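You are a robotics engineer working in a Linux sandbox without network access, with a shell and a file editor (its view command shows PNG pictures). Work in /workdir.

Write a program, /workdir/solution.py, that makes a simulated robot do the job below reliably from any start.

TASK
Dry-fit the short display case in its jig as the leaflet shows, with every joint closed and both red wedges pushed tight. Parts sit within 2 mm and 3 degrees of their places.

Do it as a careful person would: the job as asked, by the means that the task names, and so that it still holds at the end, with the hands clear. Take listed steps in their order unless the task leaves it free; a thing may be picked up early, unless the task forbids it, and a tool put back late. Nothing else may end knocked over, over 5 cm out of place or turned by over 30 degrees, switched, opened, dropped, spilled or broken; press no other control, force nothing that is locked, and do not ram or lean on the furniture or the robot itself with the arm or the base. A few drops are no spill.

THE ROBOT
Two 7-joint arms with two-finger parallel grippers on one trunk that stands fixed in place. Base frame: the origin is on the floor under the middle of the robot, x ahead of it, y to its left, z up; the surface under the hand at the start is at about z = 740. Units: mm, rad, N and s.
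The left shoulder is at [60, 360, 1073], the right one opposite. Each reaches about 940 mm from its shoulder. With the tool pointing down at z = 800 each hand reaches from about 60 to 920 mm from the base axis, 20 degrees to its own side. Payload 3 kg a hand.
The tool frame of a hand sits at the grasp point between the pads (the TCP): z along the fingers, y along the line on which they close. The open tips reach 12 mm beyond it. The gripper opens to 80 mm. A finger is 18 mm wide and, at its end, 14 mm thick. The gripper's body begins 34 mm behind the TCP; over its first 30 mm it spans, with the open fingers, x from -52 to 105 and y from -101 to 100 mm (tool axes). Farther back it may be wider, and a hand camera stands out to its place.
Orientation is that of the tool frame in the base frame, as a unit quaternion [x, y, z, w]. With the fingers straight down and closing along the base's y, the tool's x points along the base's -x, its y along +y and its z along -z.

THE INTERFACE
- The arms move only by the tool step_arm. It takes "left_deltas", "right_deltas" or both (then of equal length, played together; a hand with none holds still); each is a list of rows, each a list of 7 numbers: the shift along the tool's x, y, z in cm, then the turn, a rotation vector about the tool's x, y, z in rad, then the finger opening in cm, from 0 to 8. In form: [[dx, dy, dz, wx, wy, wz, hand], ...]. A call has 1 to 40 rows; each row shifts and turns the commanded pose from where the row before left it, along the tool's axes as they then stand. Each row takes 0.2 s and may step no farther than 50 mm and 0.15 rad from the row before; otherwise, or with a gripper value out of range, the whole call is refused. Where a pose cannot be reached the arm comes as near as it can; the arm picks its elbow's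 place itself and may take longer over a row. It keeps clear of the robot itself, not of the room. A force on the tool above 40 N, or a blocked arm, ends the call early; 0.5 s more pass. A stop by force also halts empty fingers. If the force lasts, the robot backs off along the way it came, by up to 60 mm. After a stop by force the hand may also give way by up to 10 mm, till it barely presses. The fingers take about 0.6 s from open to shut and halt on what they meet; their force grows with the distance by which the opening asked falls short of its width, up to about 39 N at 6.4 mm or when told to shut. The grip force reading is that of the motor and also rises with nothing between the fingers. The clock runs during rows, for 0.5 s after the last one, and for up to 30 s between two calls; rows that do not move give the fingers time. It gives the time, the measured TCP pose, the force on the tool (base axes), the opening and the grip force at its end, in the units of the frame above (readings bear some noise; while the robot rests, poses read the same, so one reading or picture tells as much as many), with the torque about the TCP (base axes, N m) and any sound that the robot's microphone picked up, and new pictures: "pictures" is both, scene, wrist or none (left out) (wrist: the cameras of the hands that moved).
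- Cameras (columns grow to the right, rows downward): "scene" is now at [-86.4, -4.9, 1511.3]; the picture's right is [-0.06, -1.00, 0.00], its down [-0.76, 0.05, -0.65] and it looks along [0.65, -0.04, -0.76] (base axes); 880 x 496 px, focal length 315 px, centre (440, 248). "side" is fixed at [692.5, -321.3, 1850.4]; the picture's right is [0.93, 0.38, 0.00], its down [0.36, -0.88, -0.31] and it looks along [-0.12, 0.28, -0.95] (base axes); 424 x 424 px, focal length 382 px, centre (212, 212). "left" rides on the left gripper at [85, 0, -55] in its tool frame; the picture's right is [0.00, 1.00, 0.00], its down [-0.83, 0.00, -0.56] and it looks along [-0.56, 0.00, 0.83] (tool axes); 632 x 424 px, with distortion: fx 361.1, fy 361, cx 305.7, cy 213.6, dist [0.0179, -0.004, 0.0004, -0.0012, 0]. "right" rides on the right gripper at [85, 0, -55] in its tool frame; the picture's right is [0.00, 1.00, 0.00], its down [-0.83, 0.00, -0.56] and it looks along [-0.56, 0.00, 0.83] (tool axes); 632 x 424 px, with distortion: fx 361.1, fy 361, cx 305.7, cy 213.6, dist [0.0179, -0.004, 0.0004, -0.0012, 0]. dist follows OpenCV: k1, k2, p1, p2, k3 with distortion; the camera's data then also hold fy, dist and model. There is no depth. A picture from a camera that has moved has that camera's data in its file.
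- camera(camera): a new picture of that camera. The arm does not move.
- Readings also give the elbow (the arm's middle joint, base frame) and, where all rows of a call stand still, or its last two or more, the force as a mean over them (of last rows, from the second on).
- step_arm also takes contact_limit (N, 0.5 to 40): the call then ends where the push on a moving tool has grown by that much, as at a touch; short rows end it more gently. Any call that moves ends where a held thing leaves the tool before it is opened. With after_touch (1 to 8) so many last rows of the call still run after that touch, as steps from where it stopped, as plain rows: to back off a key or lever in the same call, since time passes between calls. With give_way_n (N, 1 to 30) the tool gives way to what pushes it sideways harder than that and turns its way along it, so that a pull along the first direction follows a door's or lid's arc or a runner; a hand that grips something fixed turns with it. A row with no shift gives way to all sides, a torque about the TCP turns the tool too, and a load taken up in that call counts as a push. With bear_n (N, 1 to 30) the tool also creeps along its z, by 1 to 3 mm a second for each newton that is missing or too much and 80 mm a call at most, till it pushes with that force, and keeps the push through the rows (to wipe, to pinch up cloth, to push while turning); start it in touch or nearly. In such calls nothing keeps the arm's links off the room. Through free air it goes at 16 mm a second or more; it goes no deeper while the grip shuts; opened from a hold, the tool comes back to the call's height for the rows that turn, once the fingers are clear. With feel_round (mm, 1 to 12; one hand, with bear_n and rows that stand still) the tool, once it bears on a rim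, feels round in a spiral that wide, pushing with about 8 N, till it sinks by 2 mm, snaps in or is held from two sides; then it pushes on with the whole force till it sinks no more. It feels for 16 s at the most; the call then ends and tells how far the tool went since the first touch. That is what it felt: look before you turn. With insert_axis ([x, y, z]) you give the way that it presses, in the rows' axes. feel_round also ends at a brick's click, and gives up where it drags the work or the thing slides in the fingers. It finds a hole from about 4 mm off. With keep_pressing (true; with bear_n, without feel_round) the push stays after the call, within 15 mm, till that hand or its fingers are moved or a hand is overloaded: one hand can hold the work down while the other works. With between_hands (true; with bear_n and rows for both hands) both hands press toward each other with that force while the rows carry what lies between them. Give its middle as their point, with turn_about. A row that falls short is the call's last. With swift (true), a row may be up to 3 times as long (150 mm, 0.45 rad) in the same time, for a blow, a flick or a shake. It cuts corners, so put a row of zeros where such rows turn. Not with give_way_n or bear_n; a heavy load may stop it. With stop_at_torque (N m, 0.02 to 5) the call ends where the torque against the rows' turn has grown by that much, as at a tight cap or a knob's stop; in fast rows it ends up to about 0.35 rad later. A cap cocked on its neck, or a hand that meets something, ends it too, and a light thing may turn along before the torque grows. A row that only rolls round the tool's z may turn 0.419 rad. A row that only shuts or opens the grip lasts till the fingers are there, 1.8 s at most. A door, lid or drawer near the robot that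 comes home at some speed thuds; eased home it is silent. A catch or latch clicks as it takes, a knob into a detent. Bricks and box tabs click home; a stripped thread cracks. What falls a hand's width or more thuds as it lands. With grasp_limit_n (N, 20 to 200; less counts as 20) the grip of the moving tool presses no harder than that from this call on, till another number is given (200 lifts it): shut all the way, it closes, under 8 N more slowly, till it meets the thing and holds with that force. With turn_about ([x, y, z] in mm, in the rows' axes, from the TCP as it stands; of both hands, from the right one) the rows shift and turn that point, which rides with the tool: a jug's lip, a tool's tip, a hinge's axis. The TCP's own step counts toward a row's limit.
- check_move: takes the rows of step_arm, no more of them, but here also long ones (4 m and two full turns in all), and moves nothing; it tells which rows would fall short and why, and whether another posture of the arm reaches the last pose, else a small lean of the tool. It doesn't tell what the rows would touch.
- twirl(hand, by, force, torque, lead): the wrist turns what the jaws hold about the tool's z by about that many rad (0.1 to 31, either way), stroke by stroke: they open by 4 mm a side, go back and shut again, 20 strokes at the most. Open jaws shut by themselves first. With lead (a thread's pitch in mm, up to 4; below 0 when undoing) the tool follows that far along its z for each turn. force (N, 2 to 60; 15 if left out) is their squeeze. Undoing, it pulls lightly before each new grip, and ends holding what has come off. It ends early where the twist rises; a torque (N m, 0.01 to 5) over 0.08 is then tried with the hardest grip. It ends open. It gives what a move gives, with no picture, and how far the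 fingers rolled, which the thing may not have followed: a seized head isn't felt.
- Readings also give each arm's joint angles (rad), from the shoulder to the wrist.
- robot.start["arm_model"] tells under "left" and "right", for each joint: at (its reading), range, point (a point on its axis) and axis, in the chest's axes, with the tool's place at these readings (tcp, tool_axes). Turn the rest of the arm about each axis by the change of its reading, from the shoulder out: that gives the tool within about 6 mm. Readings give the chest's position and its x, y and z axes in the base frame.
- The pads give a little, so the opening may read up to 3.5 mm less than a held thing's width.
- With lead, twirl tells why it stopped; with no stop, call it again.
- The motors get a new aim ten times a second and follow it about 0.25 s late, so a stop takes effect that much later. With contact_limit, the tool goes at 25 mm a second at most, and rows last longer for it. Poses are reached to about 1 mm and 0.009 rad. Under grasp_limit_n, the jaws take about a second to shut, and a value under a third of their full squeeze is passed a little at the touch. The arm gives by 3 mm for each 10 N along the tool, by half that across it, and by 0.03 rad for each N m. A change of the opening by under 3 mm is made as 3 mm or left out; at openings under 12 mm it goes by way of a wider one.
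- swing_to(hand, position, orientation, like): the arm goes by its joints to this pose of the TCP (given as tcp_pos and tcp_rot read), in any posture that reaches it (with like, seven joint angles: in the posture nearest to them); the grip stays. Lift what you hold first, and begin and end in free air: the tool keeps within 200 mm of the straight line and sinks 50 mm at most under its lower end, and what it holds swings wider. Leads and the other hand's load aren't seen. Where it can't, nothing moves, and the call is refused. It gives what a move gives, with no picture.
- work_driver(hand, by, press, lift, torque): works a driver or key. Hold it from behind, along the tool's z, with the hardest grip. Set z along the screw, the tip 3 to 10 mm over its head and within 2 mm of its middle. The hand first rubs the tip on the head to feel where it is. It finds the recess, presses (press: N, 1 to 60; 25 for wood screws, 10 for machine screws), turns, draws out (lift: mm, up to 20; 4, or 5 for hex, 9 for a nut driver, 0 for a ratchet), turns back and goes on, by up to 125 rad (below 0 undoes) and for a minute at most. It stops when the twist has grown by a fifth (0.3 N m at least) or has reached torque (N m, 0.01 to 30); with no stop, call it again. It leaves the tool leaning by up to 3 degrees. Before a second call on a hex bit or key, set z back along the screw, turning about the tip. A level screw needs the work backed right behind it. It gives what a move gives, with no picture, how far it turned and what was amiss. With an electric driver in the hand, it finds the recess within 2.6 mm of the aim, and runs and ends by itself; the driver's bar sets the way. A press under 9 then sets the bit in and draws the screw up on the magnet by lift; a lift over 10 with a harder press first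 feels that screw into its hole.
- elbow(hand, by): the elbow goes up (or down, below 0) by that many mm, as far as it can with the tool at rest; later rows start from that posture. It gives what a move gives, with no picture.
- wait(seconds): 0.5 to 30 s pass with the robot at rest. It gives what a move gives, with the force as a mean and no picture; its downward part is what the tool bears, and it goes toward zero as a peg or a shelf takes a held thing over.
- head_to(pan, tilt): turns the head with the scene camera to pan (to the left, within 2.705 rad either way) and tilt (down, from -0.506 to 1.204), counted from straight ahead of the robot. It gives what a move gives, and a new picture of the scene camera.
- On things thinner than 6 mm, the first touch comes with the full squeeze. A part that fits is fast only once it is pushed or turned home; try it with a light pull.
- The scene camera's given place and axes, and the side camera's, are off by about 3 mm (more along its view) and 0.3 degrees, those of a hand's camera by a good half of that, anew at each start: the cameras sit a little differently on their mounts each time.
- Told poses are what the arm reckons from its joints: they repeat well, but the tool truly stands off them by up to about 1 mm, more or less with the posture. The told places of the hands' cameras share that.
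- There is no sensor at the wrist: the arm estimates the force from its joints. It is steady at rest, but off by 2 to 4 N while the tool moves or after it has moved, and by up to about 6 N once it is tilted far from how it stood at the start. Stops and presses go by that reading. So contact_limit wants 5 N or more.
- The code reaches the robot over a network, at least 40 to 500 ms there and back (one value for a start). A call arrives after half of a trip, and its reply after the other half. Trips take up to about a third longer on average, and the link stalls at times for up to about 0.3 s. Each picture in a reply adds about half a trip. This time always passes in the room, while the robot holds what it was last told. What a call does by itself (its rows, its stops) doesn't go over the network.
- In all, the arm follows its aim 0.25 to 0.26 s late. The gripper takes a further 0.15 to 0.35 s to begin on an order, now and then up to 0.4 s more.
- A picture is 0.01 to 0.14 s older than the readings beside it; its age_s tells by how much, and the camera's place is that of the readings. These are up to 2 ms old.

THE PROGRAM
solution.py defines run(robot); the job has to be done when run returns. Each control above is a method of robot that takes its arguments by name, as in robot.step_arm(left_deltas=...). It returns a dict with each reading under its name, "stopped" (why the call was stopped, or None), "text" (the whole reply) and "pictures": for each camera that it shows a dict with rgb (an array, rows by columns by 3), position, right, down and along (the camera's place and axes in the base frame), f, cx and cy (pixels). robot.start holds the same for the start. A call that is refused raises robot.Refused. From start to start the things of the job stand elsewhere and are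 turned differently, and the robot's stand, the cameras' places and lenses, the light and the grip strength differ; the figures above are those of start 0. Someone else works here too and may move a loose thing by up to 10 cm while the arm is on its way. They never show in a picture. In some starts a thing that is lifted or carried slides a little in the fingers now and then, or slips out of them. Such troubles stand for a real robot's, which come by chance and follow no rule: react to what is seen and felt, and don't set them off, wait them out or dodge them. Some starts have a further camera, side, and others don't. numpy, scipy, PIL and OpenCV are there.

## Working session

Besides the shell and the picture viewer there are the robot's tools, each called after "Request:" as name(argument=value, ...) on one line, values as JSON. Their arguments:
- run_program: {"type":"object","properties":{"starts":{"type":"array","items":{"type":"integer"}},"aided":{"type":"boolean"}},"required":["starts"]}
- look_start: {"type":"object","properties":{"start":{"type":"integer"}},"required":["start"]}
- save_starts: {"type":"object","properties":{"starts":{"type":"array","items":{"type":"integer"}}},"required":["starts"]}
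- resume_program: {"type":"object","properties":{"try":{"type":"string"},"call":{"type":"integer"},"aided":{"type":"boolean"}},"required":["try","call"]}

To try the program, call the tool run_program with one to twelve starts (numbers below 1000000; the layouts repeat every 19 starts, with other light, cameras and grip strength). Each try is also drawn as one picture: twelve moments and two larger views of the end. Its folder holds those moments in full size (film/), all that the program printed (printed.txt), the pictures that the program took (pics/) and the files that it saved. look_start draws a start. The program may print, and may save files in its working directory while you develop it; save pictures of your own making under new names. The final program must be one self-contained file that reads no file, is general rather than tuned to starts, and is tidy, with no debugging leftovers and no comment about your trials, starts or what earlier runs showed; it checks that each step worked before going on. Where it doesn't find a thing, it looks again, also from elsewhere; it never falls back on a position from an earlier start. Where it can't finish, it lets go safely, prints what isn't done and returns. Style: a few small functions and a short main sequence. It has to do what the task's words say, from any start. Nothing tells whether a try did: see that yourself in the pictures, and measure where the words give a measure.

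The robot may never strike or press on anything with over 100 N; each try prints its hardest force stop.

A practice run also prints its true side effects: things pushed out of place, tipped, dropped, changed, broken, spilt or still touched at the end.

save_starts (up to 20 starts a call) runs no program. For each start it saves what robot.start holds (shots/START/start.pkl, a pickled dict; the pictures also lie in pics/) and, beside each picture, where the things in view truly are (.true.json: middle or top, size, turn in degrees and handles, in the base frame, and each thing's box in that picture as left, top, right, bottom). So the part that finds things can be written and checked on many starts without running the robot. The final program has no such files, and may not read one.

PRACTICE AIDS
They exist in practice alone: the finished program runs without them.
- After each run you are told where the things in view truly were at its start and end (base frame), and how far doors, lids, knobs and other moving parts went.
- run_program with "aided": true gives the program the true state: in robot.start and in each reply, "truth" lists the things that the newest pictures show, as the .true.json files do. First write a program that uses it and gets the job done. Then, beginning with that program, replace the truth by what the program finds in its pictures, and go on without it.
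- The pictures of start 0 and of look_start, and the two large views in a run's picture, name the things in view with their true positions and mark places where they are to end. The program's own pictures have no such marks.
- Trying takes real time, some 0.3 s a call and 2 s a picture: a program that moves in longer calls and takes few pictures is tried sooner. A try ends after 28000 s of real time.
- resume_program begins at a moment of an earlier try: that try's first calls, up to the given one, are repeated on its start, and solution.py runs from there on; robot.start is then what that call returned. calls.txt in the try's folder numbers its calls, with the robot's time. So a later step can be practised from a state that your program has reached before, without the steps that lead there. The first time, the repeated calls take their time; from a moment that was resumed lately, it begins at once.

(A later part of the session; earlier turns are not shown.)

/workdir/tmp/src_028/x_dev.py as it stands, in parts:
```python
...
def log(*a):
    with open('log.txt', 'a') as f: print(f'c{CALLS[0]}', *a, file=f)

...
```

Request:
run_program(starts=[56,57,58,59,60,61,62,63,64,65,66,67])

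```text
start 56: the program ran to its end; ended at 2302 s after 952 calls; force stops 0; side effects: none; picture: runs/028_start56/film.png
truly, at the start (base frame, mm): grooved cherry side middle [674.0, 161.0, 766.0], turned -98.0 degrees; grooved cherry side middle [734.0, 69.0, 766.0], turned 91.0 degrees; cherry end piece middle [535.0, 337.0, 766.0], turned 94.0 degrees; red wedge middle [770.0, -212.0, 752.0], turned 2.0 degrees; cherry end piece middle [563.0, -112.0, 766.0], turned -95.0 degrees; red wedge middle [545.0, -462.0, 752.0], turned 84.0 degrees; walnut back board middle [479.0, 609.0, 759.0], turned -92.0 degrees; walnut back board middle [476.0, 531.0, 759.0], turned -92.0 degrees; walnut back board middle [473.0, 453.0, 759.0], turned -92.0 degrees; walnut back board middle [654.0, 603.0, 759.0], turned -92.0 degrees; walnut back board middle [651.0, 525.0, 759.0], turned -92.0 degrees; walnut back board middle [648.0, 447.0, 759.0], turned -92.0 degrees; short maple divider middle [603.0, -186.0, 769.0], turned -79.0 degrees; short maple divider middle [608.0, -216.0, 769.0], turned -79.0 degrees; short maple divider middle [614.0, -245.0, 769.0], turned -79.0 degrees; short maple divider middle [619.0, -275.0, 769.0], turned -79.0 degrees
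truly, at the end (base frame, mm): grooved cherry side middle [612.0, 110.0, 778.0], turned -90.0 degrees; grooved cherry side middle [468.0, 110.0, 778.0], turned 90.0 degrees; cherry end piece middle [540.0, 262.0, 778.0], turned 90.0 degrees; red wedge middle [439.0, 225.0, 764.0], turned -90.0 degrees; cherry end piece middle [540.0, -42.0, 778.0], turned -90.0 degrees; red wedge middle [439.0, 25.0, 764.0], turned -90.0 degrees; walnut back board middle [540.0, 40.0, 761.0], turned -90.0 degrees; walnut back board middle [540.0, 135.0, 761.0], turned -90.0 degrees; walnut back board middle [541.0, 230.0, 761.0], turned -90.0 degrees; walnut back board middle [540.0, -8.0, 761.0], turned -90.0 degrees; walnut back board middle [540.0, 87.0, 761.0], turned -90.0 degrees; walnut back board middle [540.0, 183.0, 761.0], turned -90.0 degrees; short maple divider middle [540.0, 218.0, 784.0], turned -90.0 degrees; short maple divider middle [541.0, 182.0, 784.0], turned -90.0 degrees; short maple divider middle [541.0, 147.0, 784.0], turned -90.0 degrees; short maple divider middle [540.0, 110.0, 784.0], turned -90.0 degrees
Trouble: dropped on purpose.
Trouble: dropped on purpose.
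Trouble: a part slipped out of the left hand.
Trouble: dropped on purpose.
Trouble: dropped on purpose.
Trouble: a part slipped out of the right hand.
Trouble: dropped on purpose.

start 57: the program ran to its end; ended at 4664 s after 1448 calls; force stops 0; side effects: none; picture: runs/028_start57/film.png
truly, at the start (base frame, mm): grooved cherry side middle [683.0, 10.0, 766.0], turned -90.0 degrees; grooved cherry side middle [730.0, 99.0, 766.0], turned 91.0 degrees; cherry end piece middle [494.0, 235.0, 766.0], turned 88.0 degrees; red wedge middle [684.0, -254.0, 752.0], turned 79.0 degrees; cherry end piece middle [521.0, -242.0, 766.0], turned -95.0 degrees; red wedge middle [743.0, -370.0, 752.0], turned 157.0 degrees; walnut back board middle [552.0, 496.0, 759.0], turned -98.0 degrees; walnut back board middle [541.0, 419.0, 759.0], turned -98.0 degrees; walnut back board middle [530.0, 342.0, 759.0], turned -98.0 degrees; walnut back board middle [725.0, 472.0, 759.0], turned -98.0 degrees; walnut back board middle [714.0, 395.0, 759.0], turned -98.0 degrees; walnut back board middle [703.0, 318.0, 759.0], turned -98.0 degrees; short maple divider middle [521.0, -304.0, 769.0], turned -99.0 degrees; short maple divider middle [516.0, -334.0, 769.0], turned -99.0 degrees; short maple divider middle [512.0, -363.0, 769.0], turned -99.0 degrees; short maple divider middle [507.0, -393.0, 769.0], turned -99.0 degrees
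truly, at the end (base frame, mm): grooved cherry side middle [612.0, 11.0, 778.0], turned -90.0 degrees; grooved cherry side middle [730.0, 99.0, 766.0], turned 91.0 degrees; cherry end piece middle [540.0, 163.0, 778.0], turned 90.0 degrees; red wedge middle [684.0, -254.0, 752.0], turned 79.0 degrees; cherry end piece middle [521.0, -242.0, 766.0], turned -95.0 degrees; red wedge middle [743.0, -370.0, 752.0], turned 157.0 degrees; walnut back board middle [541.0, -13.0, 761.0], turned -89.0 degrees; walnut back board middle [541.0, 83.0, 761.0], turned -89.0 degrees; walnut back board middle [541.0, 130.0, 761.0], turned -90.0 degrees; walnut back board middle [541.0, -61.0, 761.0], turned -90.0 degrees; walnut back board middle [541.0, 35.0, 761.0], turned -89.0 degrees; walnut back board middle [391.0, 262.0, 743.0], turned -91.0 degrees; short maple divider middle [521.0, -304.0, 769.0], turned -99.0 degrees; short maple divider middle [516.0, -334.0, 769.0], turned -99.0 degrees; short maple divider middle [512.0, -363.0, 769.0], turned -99.0 degrees; short maple divider middle [507.0, -393.0, 769.0], turned -99.0 degrees
Trouble: dropped on purpose.
Trouble: dropped on purpose.
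Trouble: dropped on purpose.
Trouble: no board can be brought to its place.
Trouble: no board can be brought to its place.
Trouble: no board can be brought to its place.
Trouble: no board can be brought to its place.
Trouble: no board can be brought to its place.
Not done: the boards, the right end, the near side, the wedges, the dividers

start 58: the program ran to its end; ended at 2725 s after 976 calls; force stops 0; side effects: none; picture: runs/028_start58/film.png
truly, at the start (base frame, mm): grooved cherry side middle [695.0, 129.0, 766.0], turned -81.0 degrees; grooved cherry side middle [735.0, -269.0, 766.0], turned -84.0 degrees; cherry end piece middle [515.0, 284.0, 766.0], turned 95.0 degrees; red wedge middle [389.0, -248.0, 752.0], turned 90.0 degrees; cherry end piece middle [466.0, -155.0, 766.0], turned -89.0 degrees; red wedge middle [619.0, -307.0, 752.0], turned 99.0 degrees; walnut back board middle [513.0, 540.0, 759.0], turned -97.0 degrees; walnut back board middle [504.0, 462.0, 759.0], turned -97.0 degrees; walnut back board middle [495.0, 385.0, 759.0], turned -97.0 degrees; walnut back board middle [687.0, 520.0, 759.0], turned -97.0 degrees; walnut back board middle [678.0, 442.0, 759.0], turned -97.0 degrees; walnut back board middle [669.0, 365.0, 759.0], turned -97.0 degrees; short maple divider middle [508.0, -213.0, 769.0], turned -91.0 degrees; short maple divider middle [507.0, -243.0, 769.0], turned -91.0 degrees; short maple divider middle [507.0, -273.0, 769.0], turned -91.0 degrees; short maple divider middle [507.0, -303.0, 769.0], turned -91.0 degrees
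truly, at the end (base frame, mm): grooved cherry side middle [612.0, 60.0, 778.0], turned -90.0 degrees; grooved cherry side middle [468.0, 60.0, 778.0], turned 90.0 degrees; cherry end piece middle [540.0, 212.0, 778.0], turned 90.0 degrees; red wedge middle [439.0, 175.0, 764.0], turned -90.0 degrees; cherry end piece middle [540.0, -92.0, 778.0], turned -90.0 degrees; red wedge middle [439.0, -25.0, 764.0], turned -90.0 degrees; walnut back board middle [541.0, 37.0, 761.0], turned -90.0 degrees; walnut back board middle [541.0, 132.0, 761.0], turned 90.0 degrees; walnut back board middle [541.0, -59.0, 761.0], turned -90.0 degrees; walnut back board middle [541.0, -11.0, 761.0], turned -90.0 degrees; walnut back board middle [541.0, 84.0, 761.0], turned -90.0 degrees; walnut back board middle [541.0, 180.0, 761.0], turned -90.0 degrees; short maple divider middle [541.0, 168.0, 784.0], turned -90.0 degrees; short maple divider middle [541.0, 132.0, 784.0], turned 90.0 degrees; short maple divider middle [540.0, 97.0, 784.0], turned -90.0 degrees; short maple divider middle [541.0, 60.0, 784.0], turned -90.0 degrees
Trouble: dropped on purpose.
Trouble: a part slipped out of the left hand.
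Trouble: dropped on purpose.
Trouble: a part slipped out of the right hand.
Trouble: dropped on purpose.
Trouble: a part slipped out of the right hand.

start 59: the program ran to its end; ended at 4722 s after 1364 calls; force stops 0; side effects: none; picture: runs/028_start59/film.png
truly, at the start (base frame, mm): grooved cherry side middle [792.0, 79.0, 766.0], turned -89.0 degrees; grooved cherry side middle [841.0, 48.0, 766.0], turned 92.0 degrees; cherry end piece middle [703.0, 310.0, 766.0], turned 74.0 degrees; red wedge middle [911.0, -172.0, 752.0], turned -53.0 degrees; cherry end piece middle [645.0, -189.0, 766.0], turned -87.0 degrees; red wedge middle [719.0, -398.0, 752.0], turned 123.0 degrees; walnut back board middle [585.0, 552.0, 759.0], turned -92.0 degrees; walnut back board middle [582.0, 474.0, 759.0], turned -92.0 degrees; walnut back board middle [579.0, 396.0, 759.0], turned -92.0 degrees; walnut back board middle [760.0, 546.0, 759.0], turned -92.0 degrees; walnut back board middle [757.0, 468.0, 759.0], turned -92.0 degrees; walnut back board middle [754.0, 390.0, 759.0], turned -92.0 degrees; short maple divider middle [537.0, -233.0, 769.0], turned -91.0 degrees; short maple divider middle [536.0, -263.0, 769.0], turned -91.0 degrees; short maple divider middle [536.0, -293.0, 769.0], turned -91.0 degrees; short maple divider middle [535.0, -323.0, 769.0], turned -91.0 degrees
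truly, at the end (base frame, mm): grooved cherry side middle [712.0, 60.0, 778.0], turned -90.0 degrees; grooved cherry side middle [807.0, 113.0, 748.0], turned 90.0 degrees; cherry end piece middle [640.0, 212.0, 778.0], turned 90.0 degrees; red wedge middle [911.0, -172.0, 752.0], turned -53.0 degrees; cherry end piece middle [640.0, -92.0, 778.0], turned -90.0 degrees; red wedge middle [719.0, -398.0, 752.0], turned 123.0 degrees; walnut back board middle [641.0, -10.0, 761.0], turned -90.0 degrees; walnut back board middle [641.0, 85.0, 761.0], turned -90.0 degrees; walnut back board middle [641.0, 180.0, 761.0], turned -90.0 degrees; walnut back board middle [641.0, -58.0, 761.0], turned -90.0 degrees; walnut back board middle [641.0, 37.0, 761.0], turned -90.0 degrees; walnut back board middle [641.0, 133.0, 761.0], turned -90.0 degrees; short maple divider middle [537.0, -233.0, 769.0], turned -91.0 degrees; short maple divider middle [536.0, -263.0, 769.0], turned -91.0 degrees; short maple divider middle [536.0, -293.0, 769.0], turned -91.0 degrees; short maple divider middle [535.0, -323.0, 769.0], turned -91.0 degrees
Trouble: dropped on purpose.
Trouble: dropped on purpose.
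Trouble: a part slipped out of the left hand.
Trouble: no side can be brought to its place.
Trouble: no side can be brought to its place.
Trouble: no side can be brought to its place.
Trouble: no side can be brought to its place.
Not done: the near side, the wedges, the dividers

start 60: the program ran to its end; ended at 2263 s after 930 calls; force stops 0; side effects: none; picture: runs/028_start60/film.png
truly, at the start (base frame, mm): grooved cherry side middle [676.0, 81.0, 766.0], turned 98.0 degrees; grooved cherry side middle [759.0, 163.0, 766.0], turned 96.0 degrees; cherry end piece middle [601.0, 347.0, 766.0], turned -114.0 degrees; red wedge middle [765.0, -160.0, 752.0], turned -29.0 degrees; cherry end piece middle [509.0, -118.0, 766.0], turned -85.0 degrees; red wedge middle [678.0, -279.0, 752.0], turned 33.0 degrees; walnut back board middle [493.0, 597.0, 759.0], turned -82.0 degrees; walnut back board middle [503.0, 519.0, 759.0], turned -82.0 degrees; walnut back board middle [514.0, 442.0, 759.0], turned -82.0 degrees; walnut back board middle [666.0, 620.0, 759.0], turned -82.0 degrees; walnut back board middle [677.0, 543.0, 759.0], turned -82.0 degrees; walnut back board middle [687.0, 466.0, 759.0], turned -82.0 degrees; short maple divider middle [521.0, -176.0, 769.0], turned -80.0 degrees; short maple divider middle [526.0, -206.0, 769.0], turned -80.0 degrees; short maple divider middle [531.0, -236.0, 769.0], turned -80.0 degrees; short maple divider middle [536.0, -265.0, 769.0], turned -80.0 degrees
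truly, at the end (base frame, mm): grooved cherry side middle [468.0, 111.0, 778.0], turned 90.0 degrees; grooved cherry side middle [612.0, 111.0, 778.0], turned -90.0 degrees; cherry end piece middle [540.0, -41.0, 778.0], turned -90.0 degrees; red wedge middle [439.0, 225.0, 764.0], turned -90.0 degrees; cherry end piece middle [540.0, 263.0, 778.0], turned 90.0 degrees; red wedge middle [439.0, 25.0, 764.0], turned -90.0 degrees; walnut back board middle [540.0, 40.0, 761.0], turned -90.0 degrees; walnut back board middle [540.0, 135.0, 761.0], turned -90.0 degrees; walnut back board middle [541.0, 231.0, 761.0], turned -90.0 degrees; walnut back board middle [540.0, -8.0, 761.0], turned -90.0 degrees; walnut back board middle [540.0, 87.0, 761.0], turned -90.0 degrees; walnut back board middle [540.0, 183.0, 761.0], turned -90.0 degrees; short maple divider middle [541.0, 219.0, 784.0], turned 90.0 degrees; short maple divider middle [541.0, 183.0, 784.0], turned 90.0 degrees; short maple divider middle [540.0, 147.0, 784.0], turned 90.0 degrees; short maple divider middle [541.0, 111.0, 784.0], turned -90.0 degrees
Trouble: dropped on purpose.
Trouble: dropped on purpose.
Trouble: dropped on purpose.
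Trouble: dropped on purpose.
Trouble: dropped on purpose.
Trouble: dropped on purpose.

start 61: the program ran to its end; ended at 1783 s after 710 calls; force stops 0; side effects: none; picture: runs/028_start61/film.png
truly, at the start (base frame, mm): grooved cherry side middle [683.0, 18.0, 766.0], turned -88.0 degrees; grooved cherry side middle [738.0, 110.0, 766.0], turned 84.0 degrees; cherry end piece middle [458.0, 245.0, 766.0], turned 97.0 degrees; red wedge middle [787.0, -302.0, 752.0], turned -100.0 degrees; cherry end piece middle [545.0, -228.0, 766.0], turned -90.0 degrees; red wedge middle [684.0, -226.0, 752.0], turned 66.0 degrees; walnut back board middle [535.0, 499.0, 759.0], turned -94.0 degrees; walnut back board middle [530.0, 421.0, 759.0], turned -94.0 degrees; walnut back board middle [524.0, 343.0, 759.0], turned -94.0 degrees; walnut back board middle [710.0, 487.0, 759.0], turned -94.0 degrees; walnut back board middle [704.0, 409.0, 759.0], turned -94.0 degrees; walnut back board middle [699.0, 331.0, 759.0], turned -94.0 degrees; short maple divider middle [550.0, -294.0, 769.0], turned -106.0 degrees; short maple divider middle [542.0, -323.0, 769.0], turned -106.0 degrees; short maple divider middle [534.0, -352.0, 769.0], turned -106.0 degrees; short maple divider middle [526.0, -381.0, 769.0], turned -106.0 degrees
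truly, at the end (base frame, mm): grooved cherry side middle [612.0, 11.0, 778.0], turned -90.0 degrees; grooved cherry side middle [468.0, 11.0, 778.0], turned 90.0 degrees; cherry end piece middle [540.0, 163.0, 778.0], turned 90.0 degrees; red wedge middle [439.0, 125.0, 764.0], turned -90.0 degrees; cherry end piece middle [540.0, -141.0, 778.0], turned -90.0 degrees; red wedge middle [439.0, -74.0, 764.0], turned -90.0 degrees; walnut back board middle [541.0, -61.0, 761.0], turned -90.0 degrees; walnut back board middle [540.0, 35.0, 761.0], turned -90.0 degrees; walnut back board middle [541.0, 131.0, 761.0], turned -90.0 degrees; walnut back board middle [541.0, -109.0, 761.0], turned -90.0 degrees; walnut back board middle [541.0, -13.0, 761.0], turned -90.0 degrees; walnut back board middle [540.0, 83.0, 761.0], turned -90.0 degrees; short maple divider middle [540.0, 119.0, 784.0], turned -90.0 degrees; short maple divider middle [541.0, 83.0, 784.0], turned 90.0 degrees; short maple divider middle [541.0, 47.0, 784.0], turned -90.0 degrees; short maple divider middle [541.0, 11.0, 784.0], turned -90.0 degrees
Trouble: dropped on purpose.
Trouble: dropped on purpose.
Trouble: dropped on purpose.

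start 62: the program ran to its end; ended at 3859 s after 1167 calls; force stops 0; side effects: none; picture: runs/028_start62/film.png
truly, at the start (base frame, mm): grooved cherry side middle [722.0, 77.0, 766.0], turned -89.0 degrees; grooved cherry side middle [791.0, 166.0, 766.0], turned 103.0 degrees; cherry end piece middle [632.0, 290.0, 766.0], turned 94.0 degrees; red wedge middle [807.0, -120.0, 752.0], turned 72.0 degrees; cherry end piece middle [798.0, -352.0, 766.0], turned -86.0 degrees; red wedge middle [729.0, -251.0, 752.0], turned 116.0 degrees; walnut back board middle [511.0, 539.0, 759.0], turned -91.0 degrees; walnut back board middle [510.0, 461.0, 759.0], turned -91.0 degrees; walnut back board middle [509.0, 383.0, 759.0], turned -91.0 degrees; walnut back board middle [686.0, 536.0, 759.0], turned -91.0 degrees; walnut back board middle [685.0, 458.0, 759.0], turned -91.0 degrees; walnut back board middle [684.0, 380.0, 759.0], turned -91.0 degrees; short maple divider middle [565.0, -224.0, 769.0], turned -107.0 degrees; short maple divider middle [557.0, -253.0, 769.0], turned -107.0 degrees; short maple divider middle [548.0, -281.0, 769.0], turned -107.0 degrees; short maple divider middle [540.0, -310.0, 769.0], turned -107.0 degrees
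truly, at the end (base frame, mm): grooved cherry side middle [662.0, 61.0, 778.0], turned -90.0 degrees; grooved cherry side middle [791.0, 166.0, 766.0], turned 103.0 degrees; cherry end piece middle [590.0, 213.0, 778.0], turned 90.0 degrees; red wedge middle [807.0, -120.0, 752.0], turned 72.0 degrees; cherry end piece middle [798.0, -352.0, 766.0], turned -86.0 degrees; red wedge middle [729.0, -251.0, 752.0], turned 116.0 degrees; walnut back board middle [554.0, 300.0, 743.0], turned -82.0 degrees; walnut back board middle [591.0, 85.0, 761.0], turned -90.0 degrees; walnut back board middle [591.0, 181.0, 761.0], turned -90.0 degrees; walnut back board middle [591.0, -11.0, 761.0], turned -90.0 degrees; walnut back board middle [591.0, 37.0, 761.0], turned -90.0 degrees; walnut back board middle [591.0, 133.0, 761.0], turned -90.0 degrees; short maple divider middle [565.0, -224.0, 769.0], turned -107.0 degrees; short maple divider middle [557.0, -253.0, 769.0], turned -107.0 degrees; short maple divider middle [548.0, -281.0, 769.0], turned -107.0 degrees; short maple divider middle [540.0, -310.0, 769.0], turned -107.0 degrees
Trouble: dropped on purpose.
Trouble: dropped on purpose.
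Trouble: dropped on purpose.
Trouble: no board can be brought to its place.
Trouble: no board can be brought to its place.
Trouble: no board can be brought to its place.
Trouble: no board can be brought to its place.
Trouble: no board can be brought to its place.
Not done: the boards, the right end, the near side, the wedges, the dividers

start 63: the program ran to its end; ended at 2977 s after 1037 calls; force stops 0; side effects: case wedge2 is still touched; picture: runs/028_start63/film.png
truly, at the start (base frame, mm): grooved cherry side middle [692.0, 134.0, 766.0], turned -82.0 degrees; grooved cherry side middle [761.0, 40.0, 766.0], turned -88.0 degrees; cherry end piece middle [630.0, 677.0, 766.0], turned 100.0 degrees; red wedge middle [659.0, -105.0, 752.0], turned 33.0 degrees; cherry end piece middle [511.0, -152.0, 766.0], turned -103.0 degrees; red wedge middle [766.0, -238.0, 752.0], turned 7.0 degrees; walnut back board middle [548.0, 528.0, 759.0], turned -84.0 degrees; walnut back board middle [556.0, 450.0, 759.0], turned -84.0 degrees; walnut back board middle [565.0, 373.0, 759.0], turned -84.0 degrees; walnut back board middle [722.0, 547.0, 759.0], turned -84.0 degrees; walnut back board middle [730.0, 469.0, 759.0], turned -84.0 degrees; walnut back board middle [739.0, 392.0, 759.0], turned -84.0 degrees; short maple divider middle [561.0, -225.0, 769.0], turned -80.0 degrees; short maple divider middle [566.0, -254.0, 769.0], turned -80.0 degrees; short maple divider middle [571.0, -284.0, 769.0], turned -80.0 degrees; short maple divider middle [576.0, -313.0, 769.0], turned -80.0 degrees
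truly, at the end (base frame, mm): grooved cherry side middle [468.0, 111.0, 778.0], turned 90.0 degrees; grooved cherry side middle [612.0, 111.0, 778.0], turned -90.0 degrees; cherry end piece middle [540.0, -41.0, 778.0], turned -90.0 degrees; red wedge middle [658.0, -105.0, 752.0], turned 32.0 degrees; cherry end piece middle [540.0, 263.0, 778.0], turned 90.0 degrees; red wedge middle [528.0, -137.0, 844.0], turned 161.0 degrees; walnut back board middle [540.0, 135.0, 761.0], turned -90.0 degrees; walnut back board middle [541.0, 230.0, 761.0], turned -90.0 degrees; walnut back board middle [540.0, 39.0, 761.0], turned 90.0 degrees; walnut back board middle [540.0, 87.0, 761.0], turned -90.0 degrees; walnut back board middle [540.0, -8.0, 761.0], turned -90.0 degrees; walnut back board middle [540.0, 182.0, 761.0], turned -90.0 degrees; short maple divider middle [561.0, -225.0, 769.0], turned -80.0 degrees; short maple divider middle [566.0, -254.0, 769.0], turned -80.0 degrees; short maple divider middle [571.0, -284.0, 769.0], turned -80.0 degrees; short maple divider middle [576.0, -313.0, 769.0], turned -80.0 degrees
Trouble: dropped on purpose.
Trouble: dropped on purpose.
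Trouble: no side can be brought to its place.
Trouble: dropped on purpose.
Trouble: dropped on purpose.
Trouble: no board can be brought to its place.
Trouble: a part slipped out of the right hand.
Trouble: the left arm stopped on its way: out of reach.
Trouble: the left arm stopped on its way: out of reach.
Trouble: the left arm stopped on its way: out of reach.
Trouble: the left arm stopped on its way: out of reach.
Not done: the wedges, the dividers

start 64: the program ran to its end; ended at 1929 s after 619 calls; force stops 0; side effects: none; picture: runs/028_start64/film.png
truly, at the start (base frame, mm): grooved cherry side middle [630.0, 100.0, 766.0], turned -87.0 degrees; grooved cherry side middle [692.0, 68.0, 766.0], turned 93.0 degrees; cherry end piece middle [472.0, 344.0, 766.0], turned 85.0 degrees; red wedge middle [635.0, -169.0, 752.0], turned 29.0 degrees; cherry end piece middle [562.0, -369.0, 766.0], turned -177.0 degrees; red wedge middle [727.0, -297.0, 752.0], turned 142.0 degrees; walnut back board middle [503.0, 584.0, 759.0], turned -83.0 degrees; walnut back board middle [513.0, 506.0, 759.0], turned -83.0 degrees; walnut back board middle [523.0, 429.0, 759.0], turned -83.0 degrees; walnut back board middle [677.0, 605.0, 759.0], turned -83.0 degrees; walnut back board middle [687.0, 528.0, 759.0], turned -83.0 degrees; walnut back board middle [696.0, 451.0, 759.0], turned -83.0 degrees; short maple divider middle [435.0, -142.0, 769.0], turned -83.0 degrees; short maple divider middle [439.0, -172.0, 769.0], turned -83.0 degrees; short maple divider middle [443.0, -202.0, 769.0], turned -83.0 degrees; short maple divider middle [447.0, -232.0, 769.0], turned -83.0 degrees
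truly, at the end (base frame, mm): grooved cherry side middle [562.0, 110.0, 778.0], turned -90.0 degrees; grooved cherry side middle [718.0, 65.0, 748.0], turned 90.0 degrees; cherry end piece middle [490.0, 263.0, 778.0], turned 90.0 degrees; red wedge middle [636.0, -167.0, 752.0], turned 28.0 degrees; cherry end piece middle [629.0, 19.0, 766.0], turned 0.0 degrees; red wedge middle [727.0, -297.0, 752.0], turned 142.0 degrees; walnut back board middle [491.0, 39.0, 761.0], turned -90.0 degrees; walnut back board middle [491.0, 182.0, 761.0], turned -90.0 degrees; walnut back board middle [491.0, 230.0, 761.0], turned -90.0 degrees; walnut back board middle [491.0, -10.0, 761.0], turned -90.0 degrees; walnut back board middle [491.0, 87.0, 761.0], turned -90.0 degrees; walnut back board middle [491.0, 135.0, 761.0], turned -90.0 degrees; short maple divider middle [436.0, -143.0, 769.0], turned -83.0 degrees; short maple divider middle [360.0, -347.0, 760.0], turned 7.0 degrees; short maple divider middle [443.0, -202.0, 769.0], turned -83.0 degrees; short maple divider middle [447.0, -231.0, 769.0], turned -83.0 degrees
Trouble: dropped on purpose.
Trouble: dropped on purpose.
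Trouble: no end can be brought to its place.
Trouble: the side can be neither gripped nor drawn out.
Trouble: the side can be neither gripped nor drawn out.
Not done: the right end, the near side, the wedges, the dividers

start 65: the program ran to its end; ended at 1045 s after 412 calls; force stops 0; side effects: none; picture: runs/028_start65/film.png
truly, at the start (base frame, mm): grooved cherry side middle [644.0, 87.0, 766.0], turned -89.0 degrees; grooved cherry side middle [681.0, 140.0, 766.0], turned 91.0 degrees; cherry end piece middle [518.0, 656.0, 766.0], turned -81.0 degrees; red wedge middle [730.0, -168.0, 752.0], turned -129.0 degrees; cherry end piece middle [473.0, -150.0, 766.0], turned -95.0 degrees; red wedge middle [598.0, -408.0, 752.0], turned -25.0 degrees; walnut back board middle [494.0, 541.0, 759.0], turned -89.0 degrees; walnut back board middle [495.0, 463.0, 759.0], turned -89.0 degrees; walnut back board middle [496.0, 385.0, 759.0], turned -89.0 degrees; walnut back board middle [669.0, 542.0, 759.0], turned -89.0 degrees; walnut back board middle [670.0, 464.0, 759.0], turned -89.0 degrees; walnut back board middle [671.0, 386.0, 759.0], turned -89.0 degrees; short maple divider middle [450.0, -224.0, 769.0], turned -89.0 degrees; short maple divider middle [450.0, -254.0, 769.0], turned -89.0 degrees; short maple divider middle [451.0, -284.0, 769.0], turned -89.0 degrees; short maple divider middle [451.0, -314.0, 769.0], turned -89.0 degrees
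truly, at the end (base frame, mm): 
Trouble: the jig was not found.
Trouble: the jig was not found.
Trouble: dropped on purpose.
Trouble: dropped on purpose.
Trouble: the left arm stopped on its way: out of reach.
Trouble: the left arm stopped on its way: out of reach.
Trouble: the left arm stopped on its way: out of reach.
Trouble: the left arm stopped on its way: out of reach.
Trouble: the left arm stopped on its way: out of reach.
Not done: the boards, the right end, the near side, the wedges, the dividers

start 66: the program ran to its end; ended at 3498 s after 1236 calls; force stops 0; side effects: none; picture: runs/028_start66/film.png
truly, at the start (base frame, mm): grooved cherry side middle [781.0, -5.0, 766.0], turned -90.0 degrees; grooved cherry side middle [836.0, -123.0, 766.0], turned 88.0 degrees; cherry end piece middle [885.0, 276.0, 766.0], turned -7.0 degrees; red wedge middle [717.0, -292.0, 752.0], turned -90.0 degrees; cherry end piece middle [560.0, -219.0, 766.0], turned -100.0 degrees; red wedge middle [746.0, -461.0, 752.0], turned -174.0 degrees; walnut back board middle [561.0, 505.0, 759.0], turned -91.0 degrees; walnut back board middle [560.0, 427.0, 759.0], turned -91.0 degrees; walnut back board middle [559.0, 349.0, 759.0], turned -91.0 degrees; walnut back board middle [736.0, 502.0, 759.0], turned -91.0 degrees; walnut back board middle [735.0, 424.0, 759.0], turned -91.0 degrees; walnut back board middle [734.0, 346.0, 759.0], turned -91.0 degrees; short maple divider middle [593.0, -275.0, 769.0], turned -86.0 degrees; short maple divider middle [595.0, -305.0, 769.0], turned -86.0 degrees; short maple divider middle [597.0, -334.0, 769.0], turned -86.0 degrees; short maple divider middle [599.0, -364.0, 769.0], turned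 -86.0 degrees
truly, at the end (base frame, mm): grooved cherry side middle [712.0, 10.0, 778.0], turned -90.0 degrees; grooved cherry side middle [568.0, 10.0, 778.0], turned 90.0 degrees; cherry end piece middle [640.0, -142.0, 778.0], turned -90.0 degrees; red wedge middle [539.0, 125.0, 764.0], turned -90.0 degrees; cherry end piece middle [640.0, 162.0, 778.0], turned 90.0 degrees; red wedge middle [539.0, -74.0, 764.0], turned -90.0 degrees; walnut back board middle [640.0, -62.0, 761.0], turned -90.0 degrees; walnut back board middle [640.0, 34.0, 761.0], turned -90.0 degrees; walnut back board middle [641.0, 129.0, 761.0], turned -90.0 degrees; walnut back board middle [640.0, -109.0, 761.0], turned -90.0 degrees; walnut back board middle [640.0, -14.0, 761.0], turned -90.0 degrees; walnut back board middle [640.0, 81.0, 761.0], turned -90.0 degrees; short maple divider middle [641.0, 119.0, 784.0], turned -90.0 degrees; short maple divider middle [641.0, 82.0, 784.0], turned -90.0 degrees; short maple divider middle [641.0, 47.0, 784.0], turned -90.0 degrees; short maple divider middle [641.0, 10.0, 784.0], turned -90.0 degrees
Trouble: dropped on purpose.
Trouble: dropped on purpose.
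Trouble: dropped on purpose.
Trouble: a part slipped out of the left hand.
Trouble: dropped on purpose.
Trouble: dropped on purpose.
Trouble: one divider was not found.
Trouble: one divider was not found.
Trouble: a part slipped out of the right hand.

start 67: the program ran to its end; ended at 2357 s after 872 calls; force stops 0; side effects: none; picture: runs/028_start67/film.png
truly, at the start (base frame, mm): grooved cherry side middle [723.0, 131.0, 766.0], turned -92.0 degrees; grooved cherry side middle [794.0, 125.0, 766.0], turned 96.0 degrees; cherry end piece middle [583.0, 338.0, 766.0], turned 87.0 degrees; red wedge middle [736.0, -197.0, 752.0], turned 3.0 degrees; cherry end piece middle [535.0, -109.0, 766.0], turned -87.0 degrees; red wedge middle [666.0, -377.0, 752.0], turned 28.0 degrees; walnut back board middle [529.0, 610.0, 759.0], turned -103.0 degrees; walnut back board middle [512.0, 534.0, 759.0], turned -103.0 degrees; walnut back board middle [494.0, 458.0, 759.0], turned -103.0 degrees; walnut back board middle [700.0, 571.0, 759.0], turned -103.0 degrees; walnut back board middle [682.0, 495.0, 759.0], turned -103.0 degrees; walnut back board middle [665.0, 419.0, 759.0], turned -103.0 degrees; short maple divider middle [510.0, -168.0, 769.0], turned -82.0 degrees; short maple divider middle [514.0, -198.0, 769.0], turned -82.0 degrees; short maple divider middle [518.0, -228.0, 769.0], turned -82.0 degrees; short maple divider middle [522.0, -257.0, 769.0], turned -82.0 degrees
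truly, at the end (base frame, mm): grooved cherry side middle [662.0, 111.0, 778.0], turned -90.0 degrees; grooved cherry side middle [518.0, 111.0, 778.0], turned 90.0 degrees; cherry end piece middle [590.0, 263.0, 778.0], turned 90.0 degrees; red wedge middle [489.0, 225.0, 764.0], turned -90.0 degrees; cherry end piece middle [590.0, -41.0, 778.0], turned -90.0 degrees; red wedge middle [489.0, 26.0, 764.0], turned -90.0 degrees; walnut back board middle [590.0, 39.0, 761.0], turned -90.0 degrees; walnut back board middle [590.0, 135.0, 761.0], turned -90.0 degrees; walnut back board middle [590.0, 230.0, 761.0], turned -90.0 degrees; walnut back board middle [590.0, 87.0, 761.0], turned -90.0 degrees; walnut back board middle [591.0, 182.0, 761.0], turned -90.0 degrees; walnut back board middle [590.0, -8.0, 761.0], turned -90.0 degrees; short maple divider middle [591.0, 219.0, 784.0], turned 90.0 degrees; short maple divider middle [591.0, 182.0, 784.0], turned 90.0 degrees; short maple divider middle [591.0, 147.0, 784.0], turned 90.0 degrees; short maple divider middle [591.0, 111.0, 784.0], turned -90.0 degrees
Trouble: dropped on purpose.
Trouble: dropped on purpose.
Trouble: dropped on purpose.
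Trouble: dropped on purpose.
Trouble: dropped on purpose.
```

```bash
cd /workdir; cat > tmp/g.sh <<'E'
#!/bin/bash
# g.sh run [from-call] [lines]
awk -v c=${2:-0} '{n=substr($1,2)+0} n>=c' runs/$1/log.txt | grep "TROUBLE\|fallen\|rescue\|drag\|still\|offered\|put aside\|relocate\|STOP\|unw\|sight\|==" | grep -v "force on the tool changed" | cut -c1-${4:-165} | head -${3:-40}
E
chmod +x tmp/g.sh; for s in 57 62; do echo "--- $s"; grep "TROUBLE\|fallen\|rescue\|drag\|still" runs/028_start$s/log.txt | cut -c1-165 | head -26; done
```

```text
--- 57
c66 TROUBLE dropped on purpose [('end', '(512.33,161.31,816.13 yaw -0.11 tilt 0.09,-0.11)', 20.8)]
c92   still there? end False (512.33,161.31,816.13 yaw -0.11 tilt 0.09,-0.11) 0.23 9.9
c105   fallen end (513.40,161.79,750.08 yaw 0.03 tilt 0.08,0.05) 0.87
c178 TROUBLE dropped on purpose [('board', '(521.79,80.28,815.85 yaw 0.23 tilt 0.32,0.11)', 52.5)]
c204   still there? board False (521.79,80.28,815.85 yaw 0.23 tilt 0.32,0.11) 0.4 8.0
c219   fallen board (596.51,225.78,738.48 yaw -0.65 tilt 0.16,-2.46) 0.79
c254 TROUBLE dropped on purpose [('board', '(567.05,123.17,816.18 yaw -1.83 tilt 0.11,-0.34)', 52.5)]
c280   still there? board False (567.05,123.17,816.18 yaw -1.83 tilt 0.11,-0.34) 0.37 12.5
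c280   still there? board False (596.51,225.78,738.48 yaw -0.65 tilt 0.16,-2.46) 0.73 1.5
c295   fallen board (612.79,215.83,747.10 yaw -179.33 tilt 0.00,9.41) 0.84
c299 drag board left (612.79,215.83,747.10 yaw -179.33 tilt 0.00,9.41) [-0.19 16.    0.  ] (616.45,219.13,766.67 yaw 0.67 tilt -16.71,-9.41)
c302   dragged [ 1.25 14.27  0.23] [ 1.3 -1.4  9.9]
c315   still there? board False (614.04,230.10,747.10 yaw -179.33 tilt 0.00,9.41) 0.56 1.3
c327   fallen board (613.31,231.39,744.30 yaw 1.57 tilt 0.54,-0.05) 0.9
c327 drag board left (613.31,231.39,744.30 yaw 1.57 tilt 0.54,-0.05) [-70.35  38.09   0.  ] (613.14,231.40,762.00 yaw -88.43 tilt 0.05,0.54)
c331   dragged [-68.14  38.     0.2 ] [ 2.2 -1.5  9.1]
c344   still there? board False (545.17,269.39,744.30 yaw 1.57 tilt 0.54,-0.05) 0.65 2.8
c356   fallen board (543.83,268.63,742.04 yaw 1.55 tilt 0.30,-8.03) 0.84
c356 drag board left (543.83,268.63,742.04 yaw 1.55 tilt 0.30,-8.03) [-159.94   -4.44    0.  ] (543.67,271.10,759.57 yaw 1.55 tilt 0.30,-8.03)
c361   dragged [-156.67   -5.1    -0.17] [ 5.   0.5 12.2]
c377   still there? board False (387.16,263.52,742.04 yaw 1.55 tilt 0.30,-8.03) 0.64 1.8
c390   fallen board (387.02,264.57,740.02 yaw -179.03 tilt 0.20,-0.92) 0.78
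c463 drag board left (596.51,225.78,738.48 yaw -0.65 tilt 0.16,-2.46) [-48.18  28.54   0.  ] (596.47,226.54,756.17 yaw -90.64 tilt 2.46,0.16)
c466   dragged [-45.37  26.96   1.93] [ 5.6 -2.4 13.7]
c482   still there? board False (551.14,252.74,738.48 yaw -0.65 tilt 0.16,-2.46) 0.59 10.7
c494   fallen board (529.24,257.46,738.29 yaw -178.91 tilt -0.47,0.42) 0.76
--- 62
c47 TROUBLE dropped on purpose [('side', '(659.84,55.93,816.42 yaw -90.00 tilt -0.05,-0.08)', 20.9)]
c73   still there? side False (659.84,55.93,816.42 yaw -90.00 tilt -0.05,-0.08) 0.38 8.1
c86   fallen side (660.77,55.70,752.20 yaw -89.94 tilt 0.31,0.17) 0.86
c184 TROUBLE dropped on purpose [('board', '(572.23,129.36,816.29 yaw 0.11 tilt 0.09,0.11)', 52.5)]
c211   still there? board False (572.23,129.36,816.29 yaw 0.11 tilt 0.09,0.11) 0.41 11.0
c226   fallen board (571.80,128.21,757.52 yaw -0.29 tilt 0.19,0.27) 0.84
c309 TROUBLE dropped on purpose [('board', '(549.26,192.96,815.81 yaw -0.57 tilt 0.02,-0.00)', 52.5)]
c335   still there? board False (549.26,192.96,815.81 yaw -0.57 tilt 0.02,-0.00) 0.39 10.3
c350   fallen board (542.28,283.22,738.34 yaw 8.34 tilt 0.41,-0.21) 0.95
c377 drag board left (542.28,283.22,738.34 yaw 8.34 tilt 0.41,-0.21) [-2.32 15.83  0.  ] (542.15,283.27,756.04 yaw -81.66 tilt 0.21,0.41)
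c380   dragged [ 0.25 13.93  2.16] [ 0.2 -4.1 14.6]
c393 drag board left (542.54,297.16,738.34 yaw 8.34 tilt 0.41,-0.21) [15.83  2.32  0.  ] (542.40,297.20,756.04 yaw -81.66 tilt 0.21,0.41)
c396   dragged [15.3   1.7   2.16] [-8.9  1.1 15.3]
c409   still there? board False (557.84,298.86,738.34 yaw 8.34 tilt 0.41,-0.21) 0.92 3.0
c409 drag board left (557.84,298.86,738.34 yaw 8.34 tilt 0.41,-0.21) [15.83  2.32  0.  ] (557.70,298.90,756.04 yaw -81.66 tilt 0.21,0.41)
c412   dragged [15.5   1.8   2.06] [-7.6  0.9 14.6]
c425   still there? board False (573.34,300.66,738.34 yaw 8.34 tilt 0.41,-0.21) 0.85 3.6
c425 drag board left (573.26,304.03,738.68 yaw 8.51 tilt 0.46,-0.21) [-31.65  -4.74   0.  ] (573.11,304.07,756.38 yaw -81.48 tilt 0.21,0.46)
c428   dragged [-29.01  -4.47   2.02] [-0.3  2.6 10.3]
c441   still there? board False (544.25,299.56,738.68 yaw 8.51 tilt 0.46,-0.21) 0.86 2.4
c441 drag board left (544.25,299.56,738.68 yaw 8.51 tilt 0.46,-0.21) [-15.82  -2.37   0.  ] (544.10,299.60,756.38 yaw -81.48 tilt 0.21,0.46)
c444   dragged [-12.4   -2.9    1.82] [ 2.7  3.3 11.2]
c459   still there? board False (531.85,296.66,738.68 yaw 8.51 tilt 0.46,-0.21) 0.87 4.8
c459 drag board left (527.35,295.59,738.25 yaw 8.26 tilt 0.34,-0.24) [31.67  4.6   0.  ] (527.24,295.64,755.95 yaw -81.73 tilt 0.24,0.34)
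c462   dragged [32.16  4.16  2.25] [-7.3 -0.3 15.2]
c475 drag board left (559.52,299.74,738.25 yaw 8.26 tilt 0.34,-0.24) [-15.83  -2.3    0.  ] (559.40,299.80,755.95 yaw -81.73 tilt 0.24,0.34)
```

```bash
cd /workdir; echo 57; tmp/g.sh 028_start57 494 8; echo 59; grep "TROUBLE\|fallen\|rescue\|drag\|still\|put aside" runs/028_start59/log.txt | cut -c1-165 | head -30
```

```text
57
c494   fallen board (529.24,257.46,738.29 yaw -178.91 tilt -0.47,0.42) 0.76
c494 drag board left (529.24,257.46,738.29 yaw -178.91 tilt -0.47,0.42) [-111.98   -2.13    0.  ] (529.09,257.59,755.99 yaw -88.91 tilt 0.42,0.47)
c498   dragged [-110.79   -2.59    1.71] [ 1.7  2.3 13.3]
c523   fallen board (418.44,255.60,738.41 yaw -179.06 tilt -0.55,0.46) 0.8
c523 drag board left (418.44,255.60,738.41 yaw -179.06 tilt -0.55,0.46) [-16.    -0.26   0.  ] (418.27,255.74,756.11 yaw -89.05 tilt 0.46,0.55)
c526   dragged [-12.47  -0.44   1.79] [ 5.3  0.9 13.3]
c539   still there? board False (405.97,255.16,738.41 yaw -179.06 tilt -0.55,0.46) 0.79 2.9
c551   fallen board (403.32,254.00,740.51 yaw 0.86 tilt -0.29,-2.89) 0.76
59
c66 TROUBLE dropped on purpose [('end', '(656.86,259.89,816.21 yaw -8.02 tilt -0.35,-0.14)', 20.6)]
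c92   still there? end False (656.86,259.89,816.21 yaw -8.02 tilt -0.35,-0.14) 0.29 12.2
c105   fallen end (702.39,308.76,740.21 yaw -16.26 tilt -0.08,0.19) 0.93
c180 TROUBLE dropped on purpose [('board', '(621.59,130.44,816.85 yaw -0.23 tilt 0.00,0.00)', 52.1)]
c207   still there? board False (621.59,130.44,816.85 yaw -0.23 tilt 0.00,0.00) 0.42 11.3
c222   fallen board (620.00,129.19,758.25 yaw 179.68 tilt 0.07,-0.58) 0.9
c382 TROUBLE a part slipped out of the left hand [('side', '(789.28,49.09,818.44 yaw 92.27 tilt -0.47,-17.15)', 0.0)]
c408   still there? side False (789.28,49.09,818.44 yaw 92.27 tilt -0.47,-17.15) 0.23 2.1
c421   fallen side (819.23,72.54,748.51 yaw 100.15 tilt 0.05,57.29) 1.0
c429 drag side right (819.23,72.54,748.51 yaw 100.15 tilt 0.05,57.29) [-28.37  14.8    0.  ] (842.78,-38.58,772.25 yaw -177.55 tilt -32.66,-0.05)
c433   dragged [-28.58  14.18  -3.55] [-1.2 -0.1  0.6]
c449   still there? side False (790.65,86.72,748.51 yaw 100.15 tilt 0.05,57.29) 0.06 12.0
c462   fallen side (815.95,75.89,748.41 yaw -100.07 tilt 0.03,57.30) 0.95
c462 drag side left (815.95,75.89,748.41 yaw -100.07 tilt 0.03,57.30) [-16.61  27.35   0.  ] (834.94,76.31,772.09 yaw -178.72 tilt -32.24,-0.03)
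c466   dragged [-15.94  26.59  -1.19] [ 1.1 -1.7  5.1]
c479   still there? side False (800.01,102.49,748.41 yaw -100.07 tilt 0.03,57.30) 0.13 16.5
c492   fallen side (811.57,82.00,748.30 yaw 99.33 tilt 0.04,57.30) 0.95
c492 drag side left (811.57,82.00,748.30 yaw 99.33 tilt 0.04,57.30) [-16.55  27.39   0.  ] (830.40,82.37,772.10 yaw -178.85 tilt -32.56,-0.04)
c496   dragged [-16.3   26.93  -1.  ] [ 0.2 -1.7  5.5]
c509   still there? side False (795.27,108.94,748.30 yaw 99.33 tilt 0.04,57.30) 0.13 17.3
c522   fallen side (808.51,86.93,748.61 yaw 92.56 tilt 0.01,57.30) 0.93
c522 drag side left (808.51,86.93,748.61 yaw 92.56 tilt 0.01,57.30) [-16.49  27.42   0.  ] (828.47,23.27,772.40 yaw -178.98 tilt -32.58,-0.01)
c526   dragged [-16.67  26.63  -1.4 ] [ 0.  -2.   4.3]
c539   still there? side False (791.84,113.56,748.61 yaw 92.56 tilt 0.01,57.30) 0.12 19.0
c552   fallen side (806.25,91.48,748.43 yaw 89.86 tilt -0.00,57.30) 0.94
c552 drag side left (806.25,91.48,748.43 yaw 89.86 tilt -0.00,57.30) [-13.95   7.84   0.  ] (825.83,27.70,772.22 yaw -179.36 tilt -32.52,0.00)
c556   dragged [-13.73   7.6   -1.22] [ 2.6 -0.5  4.3]
c569   still there? side False (792.53,99.08,748.43 yaw 89.86 tilt -0.00,57.30) 0.11 7.5
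c582   fallen side (804.12,92.79,748.49 yaw 90.29 tilt 0.00,57.30) 0.93
c582 drag side left (804.12,92.79,748.49 yaw 90.29 tilt 0.00,57.30) [-27.68 -16.05   0.  ] (826.36,92.84,771.19 yaw -179.89 tilt -17.09,-0.00)
```

```bash
cd /workdir; echo 63; grep "TROUBLE\|fallen\|rescue\|drag\|still\|put aside\|out of reach\|unw\|reloc" runs/028_start63/log.txt | cut -c1-175 | head -70
```

```text
63
c47 TROUBLE dropped on purpose [('side', '(608.22,106.50,815.89 yaw -89.68 tilt 0.11,0.16)', 20.8)]
c73   still there? side False (608.22,106.50,815.89 yaw -89.68 tilt 0.11,0.16) 0.36 8.2
c86   fallen side (662.55,136.57,740.11 yaw -87.12 tilt 0.06,-0.24) 0.92
c94 TROUBLE dropped on purpose [('side', '(643.24,39.82,817.35 yaw -87.55 tilt -0.04,12.01)', 20.8)]
c120   still there? side False (643.24,39.82,817.35 yaw -87.55 tilt -0.04,12.01) 0.44 6.7
c133   fallen side (714.02,38.59,744.22 yaw -85.51 tilt 0.04,31.10) 0.94
c133 drag side left (714.02,38.59,744.22 yaw -85.51 tilt 0.04,31.10) [  1.24 -15.95   0.  ] (687.82,-75.76,798.47 yaw -85.51 tilt 0.04,31.10)
c136   dragged [  1.58 -15.54  -4.67] [ 0.6 -0.4  1.4]
c149   still there? side False (715.60,23.05,744.22 yaw -85.51 tilt 0.04,31.10) 0.41 12.0
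c162   fallen side (723.16,37.34,746.14 yaw -85.53 tilt -0.01,42.20) 0.86
c162 drag side left (723.16,37.34,746.14 yaw -85.53 tilt -0.01,42.20) [34.46 72.2   0.  ] (714.88,36.68,785.96 yaw 4.48 tilt -8.15,0.01)
c166   dragged [34.92 72.12 -2.86] [1.1 0.2 2.3]
c175   still there? side False (758.08,109.46,746.14 yaw -85.53 tilt -0.01,42.20) 0.11 16.6
c188   fallen side (730.85,39.75,747.55 yaw -82.40 tilt 0.01,50.09) 0.95
c188 drag side left (730.85,39.75,747.55 yaw -82.40 tilt 0.01,50.09) [31.72  4.22  0.  ] (716.01,37.78,781.76 yaw 7.59 tilt -11.77,-0.01)
c191   dragged [31.89  4.02 -3.66] [ 2.1 -1.8  0.3]
c200   still there? side False (762.74,43.77,747.55 yaw -82.40 tilt 0.01,50.09) 0.07 20.1
c213   fallen side (743.98,40.57,748.26 yaw -83.67 tilt -0.01,57.29) 0.92
c213 drag side left (743.98,40.57,748.26 yaw -83.67 tilt -0.01,57.29) [22.01 51.5   0.  ] (718.41,37.49,769.06 yaw 6.86 tilt -0.66,0.01)
c216   dragged [22.09 50.11 -0.86] [-0.4 -2.7  5.8]
c225   still there? side False (766.08,90.68,748.26 yaw -83.67 tilt -0.01,57.29) 0.2 14.4
c233   fallen side (759.81,76.97,748.26 yaw 98.38 tilt -0.02,57.28) 0.95
c233 drag side left (759.81,76.97,748.26 yaw 98.38 tilt -0.02,57.28) [-4.11 31.73  0.  ] (733.56,73.56,768.14 yaw -37.61 tilt 0.94,0.97)
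c236   dragged [-2.76 29.44  0.46] [ 2.  -5.1  5.3]
c249   still there? side False (757.05,106.41,748.26 yaw 98.38 tilt -0.02,57.28) 0.94 2.6
c249 drag side left (757.05,106.41,748.26 yaw 98.38 tilt -0.02,57.28) [  2.06 -15.87   0.  ] (730.80,103.00,768.14 yaw -37.61 tilt 0.94,0.97)
c252   dragged [  3.7  -14.3    0.16] [0.  2.8 9.4]
c261   still there? side False (760.75,92.11,748.26 yaw 98.38 tilt -0.02,57.28) 0.96 3.2
c261 drag side left (758.28,92.92,748.16 yaw 97.17 tilt 0.00,57.28) [-2.   15.87  0.  ] (731.95,89.60,767.97 yaw -37.80 tilt 1.07,1.07)
c264   dragged [-1.05 13.1   0.73] [ 1.2 -5.3  5.7]
c277 drag side left (757.22,106.02,748.16 yaw 97.17 tilt 0.00,57.28) [  2.   -15.87   0.  ] (730.90,102.70,767.97 yaw -37.80 tilt 1.07,1.07)
c280   dragged [  3.6  -14.2    0.63] [1.  1.3 7.8]
c289   still there? side False (760.82,91.82,748.16 yaw 97.17 tilt 0.00,57.28) 0.96 2.3
c289 TROUBLE no side can be brought to its place []
c315   still there? side False (760.82,91.82,748.16 yaw 97.17 tilt 0.00,57.28) 0.94 2.5
c315 rescue side face 3 -1
c332 put aside side (725.05,18.54,740.00 yaw -89.88 tilt 0.00,0.00)
c395 TROUBLE dropped on purpose [('board', '(526.46,196.56,816.49 yaw 0.11 tilt -0.02,0.11)', 52.4)]
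c422   still there? board False (526.46,196.56,816.49 yaw 0.11 tilt -0.02,0.11) 0.37 9.4
c435   fallen board (526.82,191.73,758.34 yaw 0.08 tilt -0.05,1.04) 0.97
c509 TROUBLE dropped on purpose [('board', '(605.76,272.41,815.76 yaw 2.98 tilt -0.06,0.35)', 52.4)]
c535   still there? board False (605.76,272.41,815.76 yaw 2.98 tilt -0.06,0.35) 0.19 12.7
c547   unwind left [ 1.91  0.78 -2.47  2.6   0.48  1.24 -0.89]
c548   unwound [-0.46 -0.61  0.    2.63  0.    1.12 -0.46] [ 379.4  519.6 1079.9] None
c550   fallen board (661.19,336.16,748.31 yaw -172.30 tilt 0.34,-21.21) 0.92
c554 drag board left (562.98,372.11,756.05 yaw 6.10 tilt 0.04,-0.06) [12.93  9.43  0.  ] (562.96,372.12,773.75 yaw 6.10 tilt 0.04,-0.06)
c557   dragged [13.54  8.48  0.25] [-0.7 -4.5 11.5]
c561   unwind left [-2.55  0.99  2.27  2.57 -0.71  1.4   0.16]
c562   unwound [-0.47 -0.61  0.    2.63  0.    1.12 -0.47] [ 379.1  520.3 1079.2] None
c572 drag board left (661.19,336.16,748.31 yaw -172.30 tilt 0.34,-21.21) [31.7   4.36  0.  ] (661.48,335.00,770.35 yaw -82.17 tilt 12.55,-0.34)
c575   dragged [32.02  3.3  -0.25] [-1.8 -4.6  7.5]
c588   still there? board False (693.21,339.46,748.31 yaw -172.30 tilt 0.34,-21.21) 0.91 6.4
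c588 drag board left (688.54,340.63,749.08 yaw -173.97 tilt 0.64,-21.27) [14.65 -6.43  0.  ] (691.89,336.03,768.45 yaw -126.71 tilt 1.78,-15.50)
c591   dragged [14.21 -6.43 -3.65] [-1.4 -0.1  0.7]
c604   still there? board False (702.75,334.20,749.08 yaw -173.97 tilt 0.64,-21.27) 0.62 4.7
c617   fallen board (697.85,334.72,743.10 yaw -173.93 tilt 0.31,-8.42) 0.96
c617 drag board left (697.85,334.72,743.10 yaw -173.93 tilt 0.31,-8.42) [14.63 -6.48  0.  ] (698.23,332.14,760.61 yaw -128.59 tilt -5.74,-6.17)
c620   dragged [14.87 -6.44 -0.71] [-2.4  1.   7.8]
c646   fallen board (711.99,328.37,739.86 yaw -173.94 tilt 0.22,-0.49) 0.98
c715 drag board left (711.99,328.37,739.86 yaw -173.94 tilt 0.22,-0.49) [159.11  16.9    0.  ] (684.04,328.94,759.83 yaw -83.94 tilt 16.47,-0.22)
c720   dragged [158.86  17.56   0.27] [-2.3 -0.2  7.7]
c725   still there? board False (870.84,345.92,739.86 yaw -173.94 tilt 0.22,-0.49) 0.69 17.0
c731   fallen board (836.10,340.60,740.41 yaw -173.77 tilt 0.38,-1.14) 0.97
c731 drag board left (836.10,340.60,740.41 yaw -173.77 tilt 0.38,-1.14) [-12.9   -9.46   0.  ] (787.90,334.97,758.43 yaw -38.77 tilt -1.07,0.53)
c734   dragged [-11.5   -8.87  -0.43] [ 3.  -1.4  5.7]
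c741 drag board left (824.61,331.72,740.41 yaw -173.77 tilt 0.38,-1.14) [-15.91  -1.74   0.  ] (769.41,325.27,761.69 yaw -173.77 tilt -32.03,-1.14)
c744   dragged [-14.61  -2.27  -0.59] [ 3.4 -1.   6.4]
c751   still there? board False (809.99,329.45,740.41 yaw -173.77 tilt 0.38,-1.14) 0.98 2.3
c751 drag board left (809.99,329.45,740.41 yaw -173.77 tilt 0.38,-1.14) [15.91  1.74  0.  ] (754.80,323.00,761.69 yaw -173.77 tilt -32.03,-1.14)
c754   dragged [16.2   0.9  -0.79] [-3.6 -2.6  5.5]
```

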